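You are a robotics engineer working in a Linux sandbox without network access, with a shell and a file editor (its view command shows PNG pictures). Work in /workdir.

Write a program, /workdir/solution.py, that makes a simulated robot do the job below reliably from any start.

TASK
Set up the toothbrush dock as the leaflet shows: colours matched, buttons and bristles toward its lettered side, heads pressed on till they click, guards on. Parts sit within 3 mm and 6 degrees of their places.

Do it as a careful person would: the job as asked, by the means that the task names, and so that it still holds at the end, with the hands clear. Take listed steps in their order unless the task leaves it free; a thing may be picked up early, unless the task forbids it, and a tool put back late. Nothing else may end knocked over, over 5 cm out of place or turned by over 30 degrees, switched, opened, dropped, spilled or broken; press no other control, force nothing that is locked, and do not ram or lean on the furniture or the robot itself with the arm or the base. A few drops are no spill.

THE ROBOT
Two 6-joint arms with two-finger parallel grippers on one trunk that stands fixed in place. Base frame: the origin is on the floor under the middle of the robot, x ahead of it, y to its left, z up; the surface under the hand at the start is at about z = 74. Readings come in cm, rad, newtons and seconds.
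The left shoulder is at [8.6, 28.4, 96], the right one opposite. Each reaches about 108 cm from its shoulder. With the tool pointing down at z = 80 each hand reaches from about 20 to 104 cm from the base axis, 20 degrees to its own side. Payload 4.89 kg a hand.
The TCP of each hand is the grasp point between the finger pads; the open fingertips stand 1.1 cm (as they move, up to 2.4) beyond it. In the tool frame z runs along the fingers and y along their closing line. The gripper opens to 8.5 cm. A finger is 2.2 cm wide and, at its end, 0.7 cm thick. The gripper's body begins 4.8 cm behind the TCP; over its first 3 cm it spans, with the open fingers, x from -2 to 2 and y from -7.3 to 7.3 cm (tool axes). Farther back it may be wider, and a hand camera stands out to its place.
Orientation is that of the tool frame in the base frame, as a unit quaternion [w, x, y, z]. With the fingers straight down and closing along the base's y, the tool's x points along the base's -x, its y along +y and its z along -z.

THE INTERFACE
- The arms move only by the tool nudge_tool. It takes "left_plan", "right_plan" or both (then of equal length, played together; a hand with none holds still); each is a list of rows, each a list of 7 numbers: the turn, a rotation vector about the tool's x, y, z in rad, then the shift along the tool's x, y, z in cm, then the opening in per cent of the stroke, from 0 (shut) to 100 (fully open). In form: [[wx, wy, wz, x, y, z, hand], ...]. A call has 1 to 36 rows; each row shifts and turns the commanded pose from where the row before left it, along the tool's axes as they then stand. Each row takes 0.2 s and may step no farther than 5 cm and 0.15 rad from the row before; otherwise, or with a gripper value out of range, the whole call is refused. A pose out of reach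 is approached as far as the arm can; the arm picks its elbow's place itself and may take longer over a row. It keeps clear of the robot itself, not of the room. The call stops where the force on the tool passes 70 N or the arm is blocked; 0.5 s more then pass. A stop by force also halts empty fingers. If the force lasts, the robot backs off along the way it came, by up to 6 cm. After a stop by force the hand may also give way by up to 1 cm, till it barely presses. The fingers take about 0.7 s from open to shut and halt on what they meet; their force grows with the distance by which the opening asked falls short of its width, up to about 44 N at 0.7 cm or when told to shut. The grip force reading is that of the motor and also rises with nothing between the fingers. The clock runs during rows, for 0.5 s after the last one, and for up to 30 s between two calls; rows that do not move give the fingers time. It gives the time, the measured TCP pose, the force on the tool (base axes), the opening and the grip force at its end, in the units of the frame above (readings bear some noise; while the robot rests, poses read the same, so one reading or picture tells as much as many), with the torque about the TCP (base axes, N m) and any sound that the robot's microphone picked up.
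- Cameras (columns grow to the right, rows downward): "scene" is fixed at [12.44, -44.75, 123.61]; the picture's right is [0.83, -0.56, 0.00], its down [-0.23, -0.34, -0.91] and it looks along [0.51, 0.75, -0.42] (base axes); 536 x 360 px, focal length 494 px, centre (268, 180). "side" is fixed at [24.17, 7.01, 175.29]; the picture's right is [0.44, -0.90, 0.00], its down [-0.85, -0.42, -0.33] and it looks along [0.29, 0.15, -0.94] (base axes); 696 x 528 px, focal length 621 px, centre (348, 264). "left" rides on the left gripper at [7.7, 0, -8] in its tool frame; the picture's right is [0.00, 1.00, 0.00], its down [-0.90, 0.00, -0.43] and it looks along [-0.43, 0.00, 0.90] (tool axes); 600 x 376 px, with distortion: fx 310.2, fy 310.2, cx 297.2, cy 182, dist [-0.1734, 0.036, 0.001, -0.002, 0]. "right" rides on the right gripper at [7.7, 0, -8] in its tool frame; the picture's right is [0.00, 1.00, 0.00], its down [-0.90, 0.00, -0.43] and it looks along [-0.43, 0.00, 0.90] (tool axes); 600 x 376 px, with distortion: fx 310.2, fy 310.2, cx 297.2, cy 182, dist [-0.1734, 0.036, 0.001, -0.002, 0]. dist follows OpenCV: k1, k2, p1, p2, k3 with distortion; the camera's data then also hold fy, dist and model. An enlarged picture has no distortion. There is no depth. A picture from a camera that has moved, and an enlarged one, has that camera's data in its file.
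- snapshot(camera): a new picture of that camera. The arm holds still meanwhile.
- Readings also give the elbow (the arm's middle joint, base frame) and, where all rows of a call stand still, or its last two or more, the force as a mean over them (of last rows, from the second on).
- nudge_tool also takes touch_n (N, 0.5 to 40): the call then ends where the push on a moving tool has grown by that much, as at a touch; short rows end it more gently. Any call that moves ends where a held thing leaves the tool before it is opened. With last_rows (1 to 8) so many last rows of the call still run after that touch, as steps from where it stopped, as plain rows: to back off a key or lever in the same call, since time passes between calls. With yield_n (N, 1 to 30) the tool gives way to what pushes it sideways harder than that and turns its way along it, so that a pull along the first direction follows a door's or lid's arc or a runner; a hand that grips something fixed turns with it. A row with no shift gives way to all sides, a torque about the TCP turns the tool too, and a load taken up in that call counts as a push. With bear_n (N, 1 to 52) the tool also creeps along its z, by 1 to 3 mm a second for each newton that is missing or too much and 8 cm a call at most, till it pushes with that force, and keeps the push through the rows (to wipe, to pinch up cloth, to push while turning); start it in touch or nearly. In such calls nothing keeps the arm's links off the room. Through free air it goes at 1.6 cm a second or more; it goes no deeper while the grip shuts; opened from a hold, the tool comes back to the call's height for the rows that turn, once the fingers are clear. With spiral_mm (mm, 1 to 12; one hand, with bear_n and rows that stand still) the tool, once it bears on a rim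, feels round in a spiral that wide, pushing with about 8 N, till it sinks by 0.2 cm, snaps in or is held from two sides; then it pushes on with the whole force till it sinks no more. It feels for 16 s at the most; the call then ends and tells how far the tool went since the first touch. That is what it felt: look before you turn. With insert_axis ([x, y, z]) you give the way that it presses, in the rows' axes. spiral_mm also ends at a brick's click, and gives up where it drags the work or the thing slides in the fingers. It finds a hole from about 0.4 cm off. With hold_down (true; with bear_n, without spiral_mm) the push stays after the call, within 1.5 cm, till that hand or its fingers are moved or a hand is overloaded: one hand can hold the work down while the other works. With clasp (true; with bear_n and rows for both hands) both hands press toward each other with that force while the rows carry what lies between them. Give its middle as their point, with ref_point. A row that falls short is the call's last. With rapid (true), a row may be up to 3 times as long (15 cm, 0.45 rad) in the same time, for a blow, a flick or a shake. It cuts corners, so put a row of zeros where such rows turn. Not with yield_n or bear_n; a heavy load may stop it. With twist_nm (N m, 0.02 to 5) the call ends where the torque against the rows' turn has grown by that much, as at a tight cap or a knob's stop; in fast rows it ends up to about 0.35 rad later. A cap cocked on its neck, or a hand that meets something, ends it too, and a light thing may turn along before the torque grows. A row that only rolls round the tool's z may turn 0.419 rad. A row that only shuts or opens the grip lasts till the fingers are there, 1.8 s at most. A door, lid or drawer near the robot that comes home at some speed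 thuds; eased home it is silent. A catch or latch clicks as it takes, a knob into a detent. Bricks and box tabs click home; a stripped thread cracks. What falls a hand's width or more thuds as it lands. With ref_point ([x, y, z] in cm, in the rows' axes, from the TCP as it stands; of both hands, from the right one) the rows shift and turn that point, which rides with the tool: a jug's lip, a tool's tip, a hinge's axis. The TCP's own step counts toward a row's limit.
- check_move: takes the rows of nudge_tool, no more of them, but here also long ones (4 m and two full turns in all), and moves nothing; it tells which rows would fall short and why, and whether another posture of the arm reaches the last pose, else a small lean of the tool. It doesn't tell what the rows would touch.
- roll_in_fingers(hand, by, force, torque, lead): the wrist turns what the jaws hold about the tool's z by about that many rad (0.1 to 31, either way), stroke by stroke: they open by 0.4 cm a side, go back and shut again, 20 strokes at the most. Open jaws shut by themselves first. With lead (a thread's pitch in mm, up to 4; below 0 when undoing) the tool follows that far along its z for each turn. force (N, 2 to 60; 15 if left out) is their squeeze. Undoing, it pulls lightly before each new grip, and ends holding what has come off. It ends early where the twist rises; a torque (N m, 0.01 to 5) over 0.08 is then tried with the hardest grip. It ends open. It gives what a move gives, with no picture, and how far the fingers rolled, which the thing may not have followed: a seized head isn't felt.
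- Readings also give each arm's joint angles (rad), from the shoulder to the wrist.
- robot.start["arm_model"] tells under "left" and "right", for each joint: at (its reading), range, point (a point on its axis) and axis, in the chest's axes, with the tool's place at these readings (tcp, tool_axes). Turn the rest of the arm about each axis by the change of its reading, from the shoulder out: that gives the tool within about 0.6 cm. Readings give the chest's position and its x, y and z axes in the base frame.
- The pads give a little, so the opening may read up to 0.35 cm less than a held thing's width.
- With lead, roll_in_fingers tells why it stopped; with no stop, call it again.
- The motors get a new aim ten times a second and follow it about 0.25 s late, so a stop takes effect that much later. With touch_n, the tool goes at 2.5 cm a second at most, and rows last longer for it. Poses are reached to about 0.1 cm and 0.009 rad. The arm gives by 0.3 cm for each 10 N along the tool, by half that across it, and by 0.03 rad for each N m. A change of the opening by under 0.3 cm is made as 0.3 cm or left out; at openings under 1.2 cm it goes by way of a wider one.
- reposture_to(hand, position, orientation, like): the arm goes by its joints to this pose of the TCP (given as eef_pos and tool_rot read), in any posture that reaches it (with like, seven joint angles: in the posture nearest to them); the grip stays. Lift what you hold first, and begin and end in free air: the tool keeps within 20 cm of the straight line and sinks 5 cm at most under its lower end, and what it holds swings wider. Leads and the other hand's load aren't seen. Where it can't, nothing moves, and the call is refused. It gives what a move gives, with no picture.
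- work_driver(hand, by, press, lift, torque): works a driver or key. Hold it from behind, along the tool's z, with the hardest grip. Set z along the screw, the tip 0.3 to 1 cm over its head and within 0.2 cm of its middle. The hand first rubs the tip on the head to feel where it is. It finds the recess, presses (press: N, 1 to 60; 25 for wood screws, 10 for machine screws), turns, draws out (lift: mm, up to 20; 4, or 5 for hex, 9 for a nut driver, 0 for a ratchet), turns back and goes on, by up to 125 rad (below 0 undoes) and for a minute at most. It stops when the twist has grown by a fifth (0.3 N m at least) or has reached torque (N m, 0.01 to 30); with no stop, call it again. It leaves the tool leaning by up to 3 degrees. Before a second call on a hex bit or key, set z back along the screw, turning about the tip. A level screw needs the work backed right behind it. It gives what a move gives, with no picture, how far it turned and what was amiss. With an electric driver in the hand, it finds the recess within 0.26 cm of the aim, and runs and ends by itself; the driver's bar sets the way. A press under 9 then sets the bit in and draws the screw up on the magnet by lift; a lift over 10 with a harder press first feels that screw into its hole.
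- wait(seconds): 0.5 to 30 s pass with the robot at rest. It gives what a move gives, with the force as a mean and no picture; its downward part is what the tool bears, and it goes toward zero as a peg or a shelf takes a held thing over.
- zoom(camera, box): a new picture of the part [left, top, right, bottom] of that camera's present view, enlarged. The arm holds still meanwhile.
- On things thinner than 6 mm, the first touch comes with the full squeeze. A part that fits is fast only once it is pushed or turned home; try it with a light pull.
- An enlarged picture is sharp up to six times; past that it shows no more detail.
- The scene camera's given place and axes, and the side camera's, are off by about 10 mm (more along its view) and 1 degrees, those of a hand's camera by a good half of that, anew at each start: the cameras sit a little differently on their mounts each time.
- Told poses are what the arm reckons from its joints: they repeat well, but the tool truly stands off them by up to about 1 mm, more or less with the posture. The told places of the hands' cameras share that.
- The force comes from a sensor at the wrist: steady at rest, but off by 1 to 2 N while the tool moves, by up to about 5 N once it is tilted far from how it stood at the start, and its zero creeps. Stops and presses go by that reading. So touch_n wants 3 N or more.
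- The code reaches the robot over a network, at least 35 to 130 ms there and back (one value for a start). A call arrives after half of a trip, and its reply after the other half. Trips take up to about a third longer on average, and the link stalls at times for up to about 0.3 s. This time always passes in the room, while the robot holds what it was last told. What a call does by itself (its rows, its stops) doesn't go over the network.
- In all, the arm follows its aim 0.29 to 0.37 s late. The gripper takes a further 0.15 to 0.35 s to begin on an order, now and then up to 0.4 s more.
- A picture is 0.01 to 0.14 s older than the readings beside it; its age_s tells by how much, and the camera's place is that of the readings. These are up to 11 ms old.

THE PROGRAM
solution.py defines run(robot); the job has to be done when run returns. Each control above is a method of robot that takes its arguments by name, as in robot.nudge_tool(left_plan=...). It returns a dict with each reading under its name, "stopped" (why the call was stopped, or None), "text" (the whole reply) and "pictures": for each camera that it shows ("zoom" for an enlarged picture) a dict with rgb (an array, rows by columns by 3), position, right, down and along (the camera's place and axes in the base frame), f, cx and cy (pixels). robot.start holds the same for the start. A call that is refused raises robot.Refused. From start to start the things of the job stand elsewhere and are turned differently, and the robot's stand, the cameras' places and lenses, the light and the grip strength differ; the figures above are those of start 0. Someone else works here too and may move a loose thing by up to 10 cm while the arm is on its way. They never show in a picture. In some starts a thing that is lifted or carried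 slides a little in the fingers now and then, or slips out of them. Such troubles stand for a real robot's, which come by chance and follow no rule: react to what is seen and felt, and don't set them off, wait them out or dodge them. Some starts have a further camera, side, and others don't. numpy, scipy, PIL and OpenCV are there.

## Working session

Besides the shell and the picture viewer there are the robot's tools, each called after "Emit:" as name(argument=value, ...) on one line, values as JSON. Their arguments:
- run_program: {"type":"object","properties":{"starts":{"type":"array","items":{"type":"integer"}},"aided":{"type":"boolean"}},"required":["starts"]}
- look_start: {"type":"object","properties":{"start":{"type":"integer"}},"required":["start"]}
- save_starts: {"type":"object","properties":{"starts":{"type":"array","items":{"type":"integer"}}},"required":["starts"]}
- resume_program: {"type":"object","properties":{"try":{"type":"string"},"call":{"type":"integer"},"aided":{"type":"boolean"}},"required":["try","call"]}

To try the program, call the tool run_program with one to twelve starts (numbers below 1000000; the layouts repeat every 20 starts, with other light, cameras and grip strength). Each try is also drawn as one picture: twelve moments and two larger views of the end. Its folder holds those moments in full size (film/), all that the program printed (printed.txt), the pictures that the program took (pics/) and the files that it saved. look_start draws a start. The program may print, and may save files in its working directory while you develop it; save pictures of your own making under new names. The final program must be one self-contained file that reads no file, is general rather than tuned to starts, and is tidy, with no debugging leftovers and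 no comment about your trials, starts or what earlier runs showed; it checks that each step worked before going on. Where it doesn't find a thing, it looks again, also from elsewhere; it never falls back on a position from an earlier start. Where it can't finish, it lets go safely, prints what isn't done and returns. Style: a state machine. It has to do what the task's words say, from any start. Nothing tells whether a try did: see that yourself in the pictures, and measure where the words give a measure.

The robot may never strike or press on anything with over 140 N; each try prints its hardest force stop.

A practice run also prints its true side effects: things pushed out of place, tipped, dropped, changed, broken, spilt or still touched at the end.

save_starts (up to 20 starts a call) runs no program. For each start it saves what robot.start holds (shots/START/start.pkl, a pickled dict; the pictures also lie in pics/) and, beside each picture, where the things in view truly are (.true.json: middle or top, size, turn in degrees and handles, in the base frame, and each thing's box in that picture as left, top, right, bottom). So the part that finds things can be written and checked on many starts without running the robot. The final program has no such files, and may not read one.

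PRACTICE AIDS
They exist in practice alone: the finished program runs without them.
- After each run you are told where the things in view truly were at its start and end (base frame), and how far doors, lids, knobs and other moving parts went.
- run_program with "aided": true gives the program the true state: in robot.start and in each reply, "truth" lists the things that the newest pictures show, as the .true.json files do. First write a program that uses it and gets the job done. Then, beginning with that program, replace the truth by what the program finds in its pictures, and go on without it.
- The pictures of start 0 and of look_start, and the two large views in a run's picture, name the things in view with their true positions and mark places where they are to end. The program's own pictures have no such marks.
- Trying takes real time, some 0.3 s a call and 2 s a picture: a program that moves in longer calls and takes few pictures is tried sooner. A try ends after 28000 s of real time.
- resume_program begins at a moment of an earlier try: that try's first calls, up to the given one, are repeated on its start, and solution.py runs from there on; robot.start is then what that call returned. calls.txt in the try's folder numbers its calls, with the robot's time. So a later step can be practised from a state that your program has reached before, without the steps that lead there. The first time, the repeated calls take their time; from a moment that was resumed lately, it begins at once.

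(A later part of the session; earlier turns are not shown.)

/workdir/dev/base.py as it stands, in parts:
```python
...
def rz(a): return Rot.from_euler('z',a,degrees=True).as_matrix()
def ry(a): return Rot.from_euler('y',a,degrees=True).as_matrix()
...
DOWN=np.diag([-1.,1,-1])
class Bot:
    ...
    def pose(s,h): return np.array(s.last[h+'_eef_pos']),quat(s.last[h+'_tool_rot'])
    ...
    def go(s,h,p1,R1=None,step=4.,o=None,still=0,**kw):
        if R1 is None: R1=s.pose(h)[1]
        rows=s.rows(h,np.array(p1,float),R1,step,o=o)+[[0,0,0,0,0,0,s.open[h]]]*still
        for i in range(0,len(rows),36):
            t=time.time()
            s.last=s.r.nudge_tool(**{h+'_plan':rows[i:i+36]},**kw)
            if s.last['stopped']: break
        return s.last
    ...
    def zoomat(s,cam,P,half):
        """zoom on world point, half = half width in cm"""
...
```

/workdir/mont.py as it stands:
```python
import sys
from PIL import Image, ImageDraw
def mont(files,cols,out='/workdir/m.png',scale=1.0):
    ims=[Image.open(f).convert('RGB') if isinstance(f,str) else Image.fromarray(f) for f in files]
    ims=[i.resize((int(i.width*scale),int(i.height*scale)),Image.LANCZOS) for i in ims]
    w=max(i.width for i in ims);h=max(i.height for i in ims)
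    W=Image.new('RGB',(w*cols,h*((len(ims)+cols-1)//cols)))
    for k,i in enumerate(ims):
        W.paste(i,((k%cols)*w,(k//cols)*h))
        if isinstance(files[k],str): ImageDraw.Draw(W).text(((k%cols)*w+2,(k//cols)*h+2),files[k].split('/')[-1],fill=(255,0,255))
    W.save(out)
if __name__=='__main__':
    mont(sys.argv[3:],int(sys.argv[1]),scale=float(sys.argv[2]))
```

View /workdir/m.png

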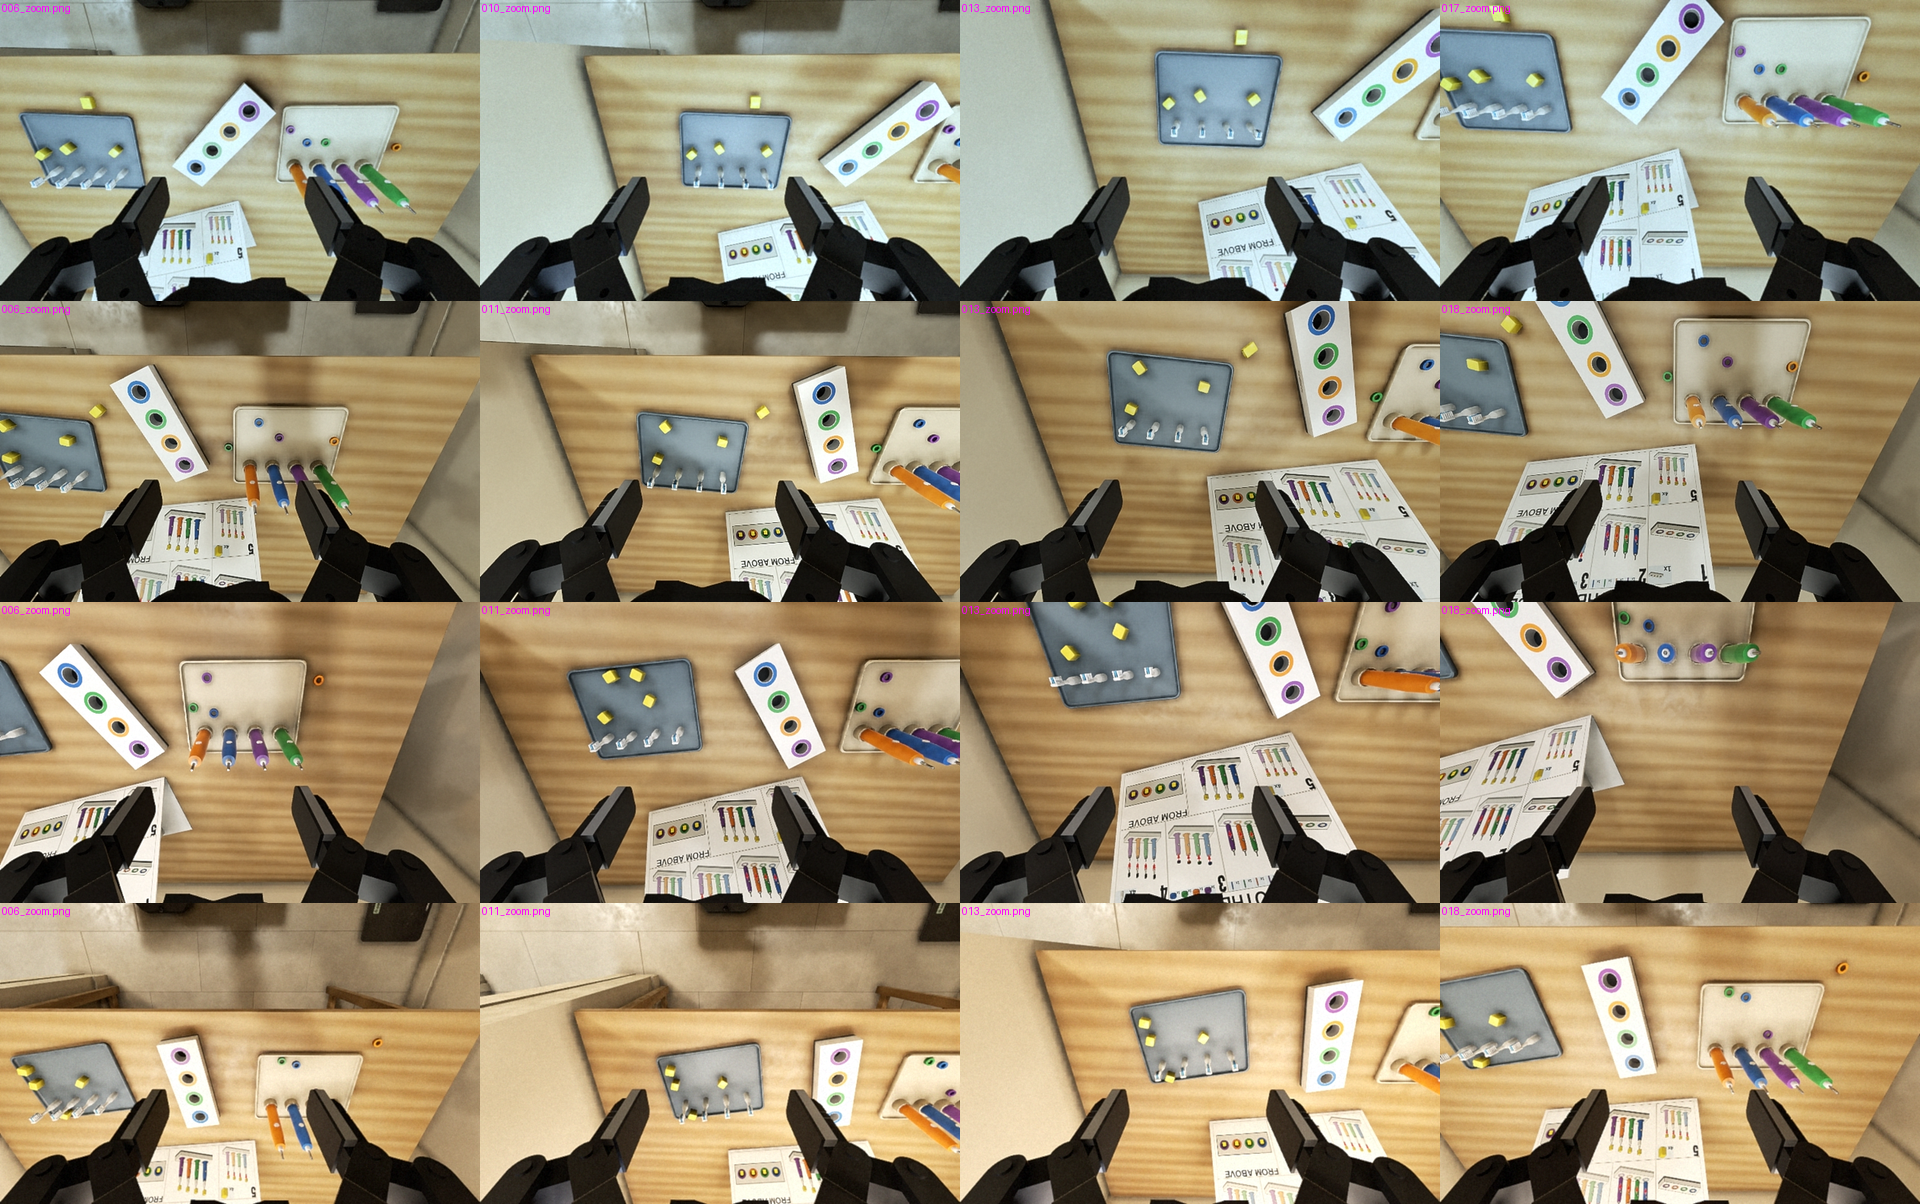

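```bash
cd /workdir; cat > dev/col.py <<'E'
import glob,json,numpy as np,cv2,sys
from PIL import Image
sys.path.insert(0,'/workdir')
from mont import mont
np.set_printoptions(precision=2,suppress=True,linewidth=200)
def load(f):
    d={k:(np.array(v) if isinstance(v,list) else v) for k,v in json.load(open(f[:-3]+'json')).items()}; d['rgb']=np.array(Image.open(f).convert('RGB')); return d
def wb(ims):
    px=np.concatenate([cv2.medianBlur(i,5)[::3,::3].reshape(-1,3) for i in ims]).astype('f4')
    px=px[px.max(1)<250]; m=px.min(1); w=np.median(px[m>=np.percentile(m,98)],0); return w
if __name__=='__main__':
  for s in range(20):
    ims=[np.array(Image.open(f'shots/{s}/pics/000_left.png').convert('RGB'))]
    w=wb(ims); print(s,w,end=' | ')
  print()
  out=[]
  for s in (4,13,17,18):
    P=[load(f) for f in sorted(glob.glob(f'runs/007_start{s}/pics/*zoom.png'))]
    w=wb([p['rgb'] for p in P]); print(s,w)
    for k in (1,6):
        f=cv2.GaussianBlur(P[k]['rgb'].astype('f4'),(0,0),.7)*(w.mean()/w).astype('f4')
        hsv=cv2.cvtColor(f/255,cv2.COLOR_RGB2HSV)
        h=cv2.applyColorMap(np.clip((hsv[...,0]-10)/60*255,0,255).astype('u1'),cv2.COLORMAP_JET)[:260,:,::-1]
        sa=cv2.applyColorMap(np.clip(hsv[...,1]*255,0,255).astype('u1'),cv2.COLORMAP_JET)[:260,:,::-1]
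        out+=[np.clip(f,0,255).astype('u1')[:260],h,sa]
  mont(out[:3]+out[3:6]+out[6:9]+out[9:12]+out[15:18],3)
E
python3 dev/col.py
```

```text
0 [237. 241. 244.] | 1 [239. 246. 245.] | 2 [244. 240. 233.] | 3 [229. 232. 230.] | 4 [242. 232. 213.] | 5 [238. 239. 236.] | 6 [225. 227. 228.] | 7 [231. 235. 232.] | 8 [236. 234. 231.] | 9 [244. 233. 224.] | 10 [244. 243. 232.] | 11 [205. 217. 217.] | 12 [238. 227. 213.] | 13 [207. 232. 242.] | 14 [234. 219. 198.] | 15 [235. 234. 232.] | 16 [225. 229. 232.] | 17 [230. 233. 226.] | 18 [245. 241. 237.] | 19 [245. 236. 228.] | 
4 [242. 228. 204.]
13 [214. 238. 242.]
17 [236. 239. 232.]
18 [244. 239. 232.]
```

View /workdir/m.png

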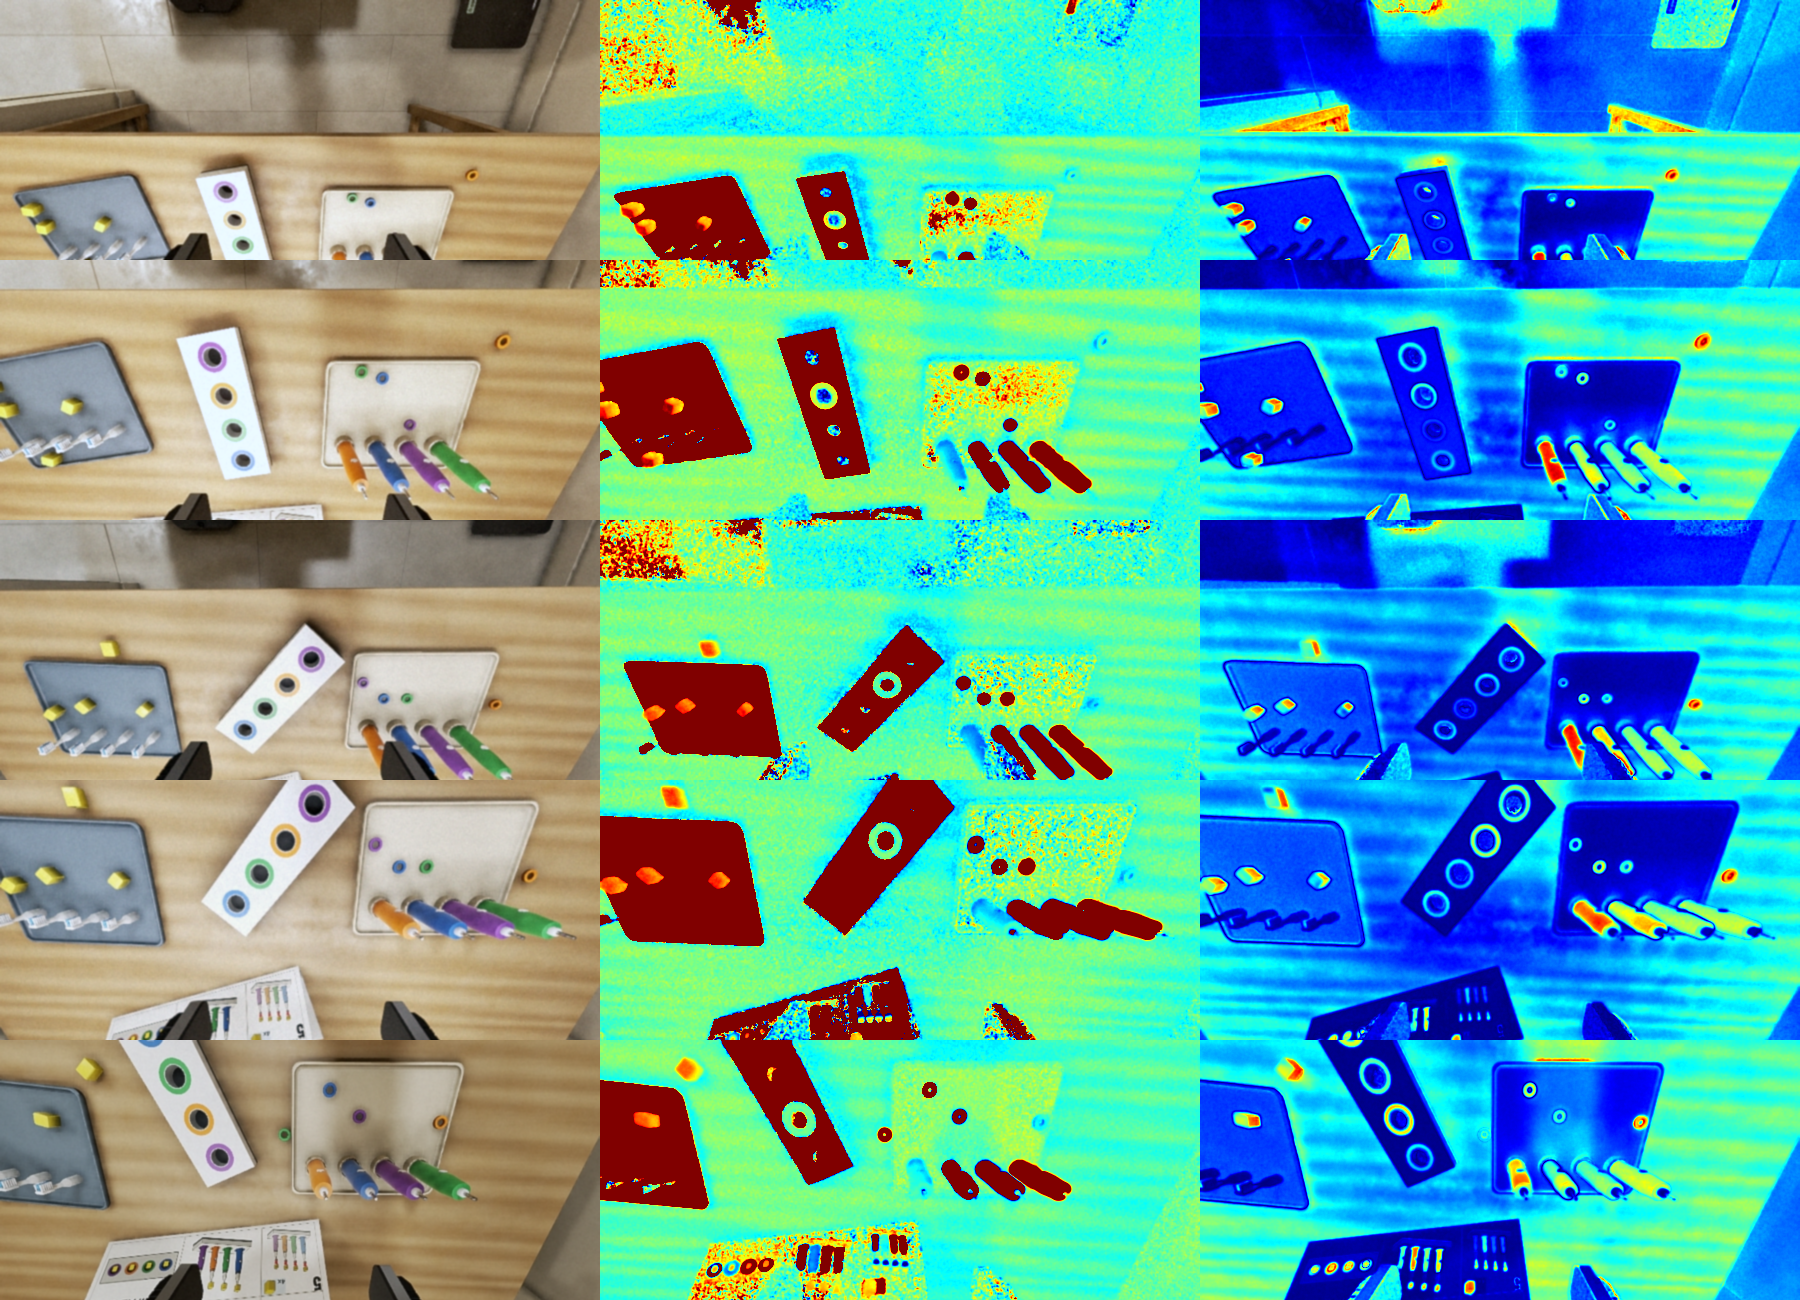

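```bash
cd /workdir; cat > dev/e6.py <<'E'
def run(robot):
    b=Bot(robot); L='left'
    b.go('right',[24,-21,118],DOWN)
    b.go(L,[58,22,88],DOWN,still=2)
    def shot():
        z=robot.zoom(camera=L,box=[250,60,350,123])['pictures']['zoom']; return z,z['rgb'].astype('f4').mean(2)
    z0,g0=shot(); p0=b.pose(L)[0]
    win=cv2.createHanningWindow(g0.shape[::-1],cv2.CV_32F)
    for ax,d,n in ((0,.02,8),(1,.02,8),(1,-.02,4)):
        for i in range(n):
            r=[0,0,0,0,0,0,100]; r[3+ax]=d
            b.last=robot.nudge_tool(left_plan=[r]); z,g=shot()
            M=np.eye(2,3,dtype='f4'); _,M=cv2.findTransformECC(g0,g,M,cv2.MOTION_TRANSLATION,(3,100,1e-6),None,15)
            print(ax,(b.pose(L)[0]-p0).round(2),(z['position']-z0['position']).round(2),(z['along']-z0['along'])*1000,(M[::-1,2]*18.6/z['f']).round(3))
    shots=[]
    for box in ([0,0,600,376],[150,0,450,188],[220,40,380,140],[250,60,350,123]):
        shots.append(robot.zoom(camera=L,box=box)['pictures']['zoom'])
    pickle.dump(shots,open('z.pkl','wb'))
    # handle profile, level view
    R=DOWN@ry(-55)
    b.go(L,[48,43,108],R); b.go(L,[49,43,88],R,still=1)
    b.zoomat(L,[58.5,43,83],14); b.zoomat(L,[58.5,43,89],4); b.zoomat(L,[58.5,43,82],4)
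    b.go(L,[48,43,108],R)
    R=rz(-75)@DOWN@ry(-40)
    b.go(L,[62.5,10,108],R); b.go(L,[62.5,10,87],R,still=1)
    b.zoomat(L,[64.6,3.7,80],5); b.zoomat(L,[64.6,3.7,81],2)
    b.go(L,[62.5,10,108],R)
E
cat dev/base.py dev/e6.py > solution.py
```

```text
(no output)
```

Emit:
run_program(starts=[0])

```text
start 0: the program ran to its end; ended at 41 s after 58 calls; force stops 0; side effects: none; picture: runs/008_start0/film.png
truly, at the start (base frame, cm): toothbrush dock middle [53.1, 22.4, 75.8], turned -3.0 degrees; blue toothbrush handle middle [59.2, 48.6, 82.7], turned -96.0 degrees; blue marker ring middle [46.8, 53.5, 75.0], turned -128.0 degrees; bristle guard middle [60.2, -3.5, 75.7], turned -143.0 degrees; green toothbrush handle middle [60.3, 59.7, 82.7], turned -96.0 degrees; green marker ring middle [56.0, 53.3, 75.0], turned -102.0 degrees; bristle guard middle [51.9, 2.4, 75.7], turned 1.0 degrees; orange toothbrush handle middle [58.6, 43.0, 82.7], turned -96.0 degrees; orange marker ring middle [58.4, 71.8, 74.4], turned -109.0 degrees; bristle guard middle [55.1, -5.6, 75.7], turned -169.0 degrees; purple toothbrush handle middle [59.8, 54.1, 82.7], turned -96.0 degrees; purple marker ring middle [51.5, 52.8, 75.0], turned 138.0 degrees; bristle guard middle [60.1, 2.9, 75.7], turned -58.0 degrees; brush head middle [64.5, 3.7, 78.4], turned -89.0 degrees; brush head middle [64.7, -1.7, 78.4], turned -89.0 degrees; brush head middle [64.8, -7.1, 78.4], turned -89.0 degrees
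truly, at the end (base frame, cm): toothbrush dock middle [53.1, 22.4, 75.8], turned -3.0 degrees; blue toothbrush handle middle [59.2, 48.6, 82.7], turned -96.0 degrees; blue marker ring middle [46.8, 53.5, 75.0], turned -128.0 degrees; bristle guard middle [60.2, -3.5, 75.7], turned -143.0 degrees; green toothbrush handle middle [60.3, 59.7, 82.7], turned -96.0 degrees; green marker ring middle [56.0, 53.3, 75.0], turned -102.0 degrees; bristle guard middle [51.9, 2.4, 75.7], turned 1.0 degrees; orange toothbrush handle middle [58.6, 43.0, 82.7], turned -96.0 degrees; orange marker ring middle [58.4, 71.8, 74.4], turned -109.0 degrees; bristle guard middle [55.1, -5.6, 75.7], turned -169.0 degrees; purple toothbrush handle middle [59.8, 54.1, 82.7], turned -96.0 degrees; purple marker ring middle [51.5, 52.8, 75.0], turned 138.0 degrees; bristle guard middle [60.1, 2.9, 75.7], turned -58.0 degrees; brush head middle [64.5, 3.7, 78.4], turned -89.0 degrees; brush head middle [64.7, -1.7, 78.4], turned -89.0 degrees; brush head middle [64.8, -7.1, 78.4], turned -89.0 degrees
0 [0. 0. 0.] [-0.01 -0.01  0.  ] [-0.1  0.1 -0.1] [0.005 0.002]
0 [0. 0. 0.] [-0.01 -0.01  0.  ] [-0.1  0.1 -0.1] [0.005 0.002]
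0 [0. 0. 0.] [-0.01 -0.01  0.  ] [-0.1  0.  -0.1] [0.003 0.003]
0 [0. 0. 0.] [-0.01 -0.01  0.  ] [-0.1  0.  -0.1] [0.004 0.002]
0 [0. 0. 0.] [-0.01 -0.01  0.  ] [-0.1  0.  -0.1] [0.005 0.003]
0 [-0.11 -0.03  0.03] [-0.1  -0.04  0.  ] [0.1 0.3 0.1] [0.108 0.029]
0 [-0.11 -0.02  0.01] [-0.09 -0.03  0.  ] [0.  0.3 0. ] [0.104 0.016]
0 [-0.11 -0.02  0.02] [-0.09 -0.03  0.  ] [0.  0.3 0. ] [0.102 0.016]
1 [-0.11 -0.02  0.02] [-0.09 -0.03  0.  ] [0.  0.3 0. ] [0.103 0.018]
1 [-0.11 -0.02  0.02] [-0.09 -0.03  0.  ] [0.  0.3 0. ] [0.103 0.017]
1 [-0.18  0.07  0.01] [-0.17  0.02 -0.01] [-0.1 -0.2  0. ] [ 0.183 -0.042]
1 [-0.19  0.06  0.01] [-0.17  0.02 -0.01] [-0.2 -0.2 -0.1] [ 0.187 -0.04 ]
1 [-0.14  0.13 -0.01] [-0.12  0.08  0.  ] [-0.4  0.2 -0.1] [ 0.134 -0.118]
1 [-0.15  0.11  0.  ] [-0.13  0.07  0.01] [-0.3  0.2  0. ] [ 0.144 -0.095]
1 [-0.15  0.11 -0.01] [-0.13  0.07  0.01] [-0.3  0.2 -0.1] [ 0.144 -0.095]
1 [-0.15  0.11 -0.01] [-0.13  0.07  0.01] [-0.3  0.2  0. ] [ 0.144 -0.095]
1 [-0.15  0.11  0.  ] [-0.13  0.07  0.01] [-0.3  0.2 -0.1] [ 0.144 -0.095]
1 [-0.15  0.11  0.  ] [-0.13  0.07  0.01] [-0.3  0.2 -0.1] [ 0.145 -0.095]
1 [-0.15  0.11  0.  ] [-0.13  0.07  0.01] [-0.3  0.2 -0.1] [ 0.145 -0.095]
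1 [-0.15  0.11  0.  ] [-0.13  0.07  0.01] [-0.3  0.2 -0.1] [ 0.145 -0.096]
```

```bash
cd /workdir; d=$(ls -d runs/* | tail -1); python3 mont.py 3 1 $(ls $d/pics/*zoom.png | tail -5); python3 - <<E
import pickle,cv2,numpy as np
S=pickle.load(open('$d/z.pkl','rb'))
ref=S[-1]; g0=ref['rgb'].astype('f4').mean(2)
for s in S[:-1]:
  for off in (0,.5):
    u,v=np.meshgrid(np.arange(600.),np.arange(g0.shape[0]*1.))
    k=s['f']/ref['f']
    g=cv2.remap(s['rgb'].astype('f4').mean(2),((u+off-ref['cx'])*k+s['cx']-off).astype('f4'),((v+off-ref['cy'])*k+s['cy']-off).astype('f4'),cv2.INTER_CUBIC)
    _,M=cv2.findTransformECC(cv2.GaussianBlur(g0,(0,0),1/k),g,np.eye(2,3,dtype='f4'),cv2.MOTION_TRANSLATION,(3,100,1e-6),None,5)
    print(round(k,2),off,(M[:,2]*k).round(2))
S=pickle.load(open('runs/004_start0/calib0.pkl','rb'))
from scipy.spatial.transform import Rotation as Rot
m=[np.r_[R.T@(a['position']-p),Rot.from_matrix(R.T@np.array([a['right'],a['down'],a['along']]).T).as_rotvec()] for (p,R),j,a,z in S]
print(np.mean(m,0).round(4),np.std(m,0).round(4))
E
```

```text
0.14 0 [-0.34 -0.03]
0.14 0.5 [0.08 0.4 ]
0.32 0 [-0.23  0.1 ]
0.32 0.5 [0.11 0.45]
0.62 0 [-0.08  0.17]
0.62 0.5 [0.11 0.36]
[ 7.7230e+00 -5.4000e-03 -8.0094e+00 -3.4910e-01 -3.4870e-01  1.5408e+00] [0.0399 0.049  0.0188 0.0009 0.0009 0.001 ]
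```

View /workdir/m.png

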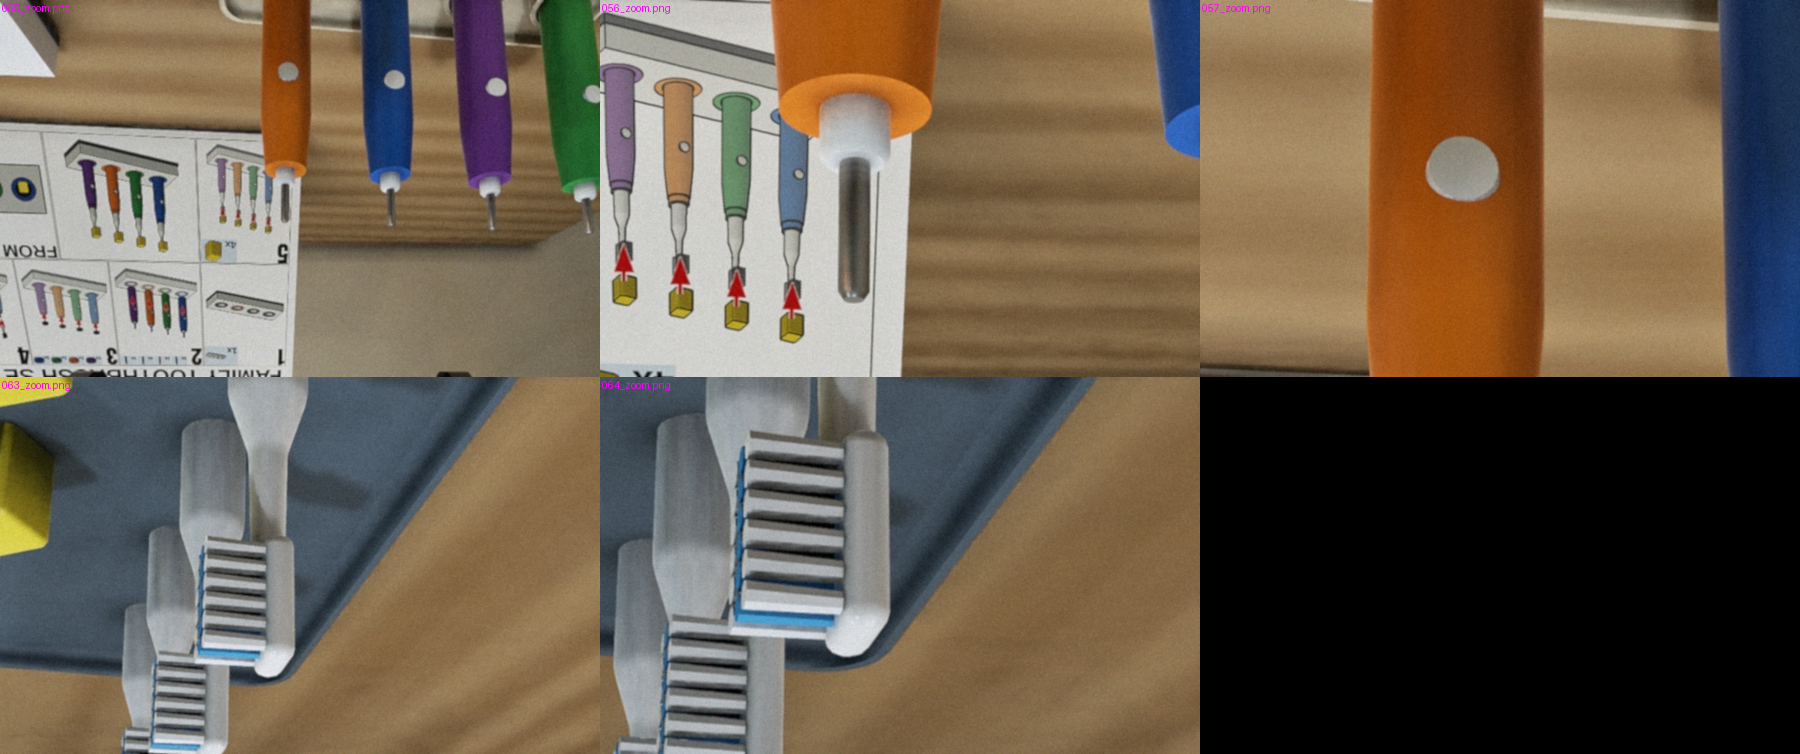

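```bash
cd /workdir; ls; cat dev/base.py; cat dev/col.py; cat mont.py
```

```text
dev
m.png
m1.png
mont.py
pics
runs
shots
solution.py
start0
summ.py
import time, pickle
import numpy as np, cv2
from scipy.spatial.transform import Rotation as Rot
np.set_printoptions(precision=3,suppress=True,linewidth=200)
def quat(q): return Rot.from_quat([q[1],q[2],q[3],q[0]]).as_matrix()
def rz(a): return Rot.from_euler('z',a,degrees=True).as_matrix()
def ry(a): return Rot.from_euler('y',a,degrees=True).as_matrix()
def rx(a): return Rot.from_euler('x',a,degrees=True).as_matrix()
DOWN=np.diag([-1.,1,-1])
class Bot:
    def __init__(s,robot):
        s.r=robot; s.last=robot.start; s.open={'left':100,'right':100}
    def pose(s,h): return np.array(s.last[h+'_eef_pos']),quat(s.last[h+'_tool_rot'])
    def show(s,h,tag=''):
        l=s.last
        print(tag,'t',l['time_s'],'p',l[h+'_eef_pos'],'q',l[h+'_tool_rot'],'F',l[h+'_force'],'T',l[h+'_torque'],'gap',l[h+'_finger_gap'],l[h+'_finger_force'],'stop',l['stopped'])
    def rows(s,h,p1,R1,step=4.,turn=.14,o=None):
        p0,R0=s.pose(h)
        if o is not None: s.open[h]=o
        w=Rot.from_matrix(R0.T@R1).as_rotvec()
        n=int(max(1,np.ceil(np.linalg.norm(p1-p0)/step),np.ceil(np.linalg.norm(w)/turn)))
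        rows=[];R=R0
        for i in range(n):
            rows.append([*(w/n),*(R.T@(p1-p0)/n),s.open[h]]); R=R@Rot.from_rotvec(w/n).as_matrix()
        return [[float(v) for v in r] for r in rows]
    def go(s,h,p1,R1=None,step=4.,o=None,still=0,**kw):
        if R1 is None: R1=s.pose(h)[1]
        rows=s.rows(h,np.array(p1,float),R1,step,o=o)+[[0,0,0,0,0,0,s.open[h]]]*still
        for i in range(0,len(rows),36):
            t=time.time()
            s.last=s.r.nudge_tool(**{h+'_plan':rows[i:i+36]},**kw)
            if s.last['stopped']: break
        return s.last
    def grip(s,h,o):
        s.open[h]=o
        s.last=s.r.nudge_tool(**{h+'_plan':[[0,0,0,0,0,0,o]]})
        return s.last
    def zoomat(s,cam,P,half):
        """zoom on world point, half = half width in cm"""
        p,R=s.pose(cam)
        c=p+R@np.array([7.7,0,-8]); A=R@np.array([[0,1,0],[-.903,0,-.43],[-.43,0,.903]]).T
        v=A.T@(np.array(P)-c); x,y=v[0]/v[2],v[1]/v[2]; r2=x*x+y*y; k=1-.1734*r2+.036*r2*r2
        u,w=297+310*x*k,182+310*y*k; hw=max(50,310*half/v[2]); hh=hw*376/600
        u=np.clip(u,hw,600-hw); w=np.clip(w,hh,376-hh)
        return s.r.zoom(camera=cam,box=[int(u-hw),int(w-hh),int(u+hw),int(w+hh)])
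import glob,json,numpy as np,cv2,sys
from PIL import Image
sys.path.insert(0,'/workdir')
from mont import mont
np.set_printoptions(precision=2,suppress=True,linewidth=200)
def load(f):
    d={k:(np.array(v) if isinstance(v,list) else v) for k,v in json.load(open(f[:-3]+'json')).items()}; d['rgb']=np.array(Image.open(f).convert('RGB')); return d
def wb(ims):
    px=np.concatenate([cv2.medianBlur(i,5)[::3,::3].reshape(-1,3) for i in ims]).astype('f4')
    px=px[px.max(1)<250]; m=px.min(1); w=np.median(px[m>=np.percentile(m,98)],0); return w
if __name__=='__main__':
  for s in range(20):
    ims=[np.array(Image.open(f'shots/{s}/pics/000_left.png').convert('RGB'))]
    w=wb(ims); print(s,w,end=' | ')
  print()
  out=[]
  for s in (4,13,17,18):
    P=[load(f) for f in sorted(glob.glob(f'runs/007_start{s}/pics/*zoom.png'))]
    w=wb([p['rgb'] for p in P]); print(s,w)
    for k in (1,6):
        f=cv2.GaussianBlur(P[k]['rgb'].astype('f4'),(0,0),.7)*(w.mean()/w).astype('f4')
        hsv=cv2.cvtColor(f/255,cv2.COLOR_RGB2HSV)
        h=cv2.applyColorMap(np.clip((hsv[...,0]-10)/60*255,0,255).astype('u1'),cv2.COLORMAP_JET)[:260,:,::-1]
        sa=cv2.applyColorMap(np.clip(hsv[...,1]*255,0,255).astype('u1'),cv2.COLORMAP_JET)[:260,:,::-1]
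        out+=[np.clip(f,0,255).astype('u1')[:260],h,sa]
  mont(out[:3]+out[3:6]+out[6:9]+out[9:12]+out[15:18],3)
import sys
from PIL import Image, ImageDraw
def mont(files,cols,out='/workdir/m.png',scale=1.0):
    ims=[Image.open(f).convert('RGB') if isinstance(f,str) else Image.fromarray(f) for f in files]
    ims=[i.resize((int(i.width*scale),int(i.height*scale)),Image.LANCZOS) for i in ims]
    w=max(i.width for i in ims);h=max(i.height for i in ims)
    W=Image.new('RGB',(w*cols,h*((len(ims)+cols-1)//cols)))
    for k,i in enumerate(ims):
        W.paste(i,((k%cols)*w,(k//cols)*h))
        if isinstance(files[k],str): ImageDraw.Draw(W).text(((k%cols)*w+2,(k//cols)*h+2),files[k].split('/')[-1],fill=(255,0,255))
    W.save(out)
if __name__=='__main__':
    mont(sys.argv[3:],int(sys.argv[1]),scale=float(sys.argv[2]))
```

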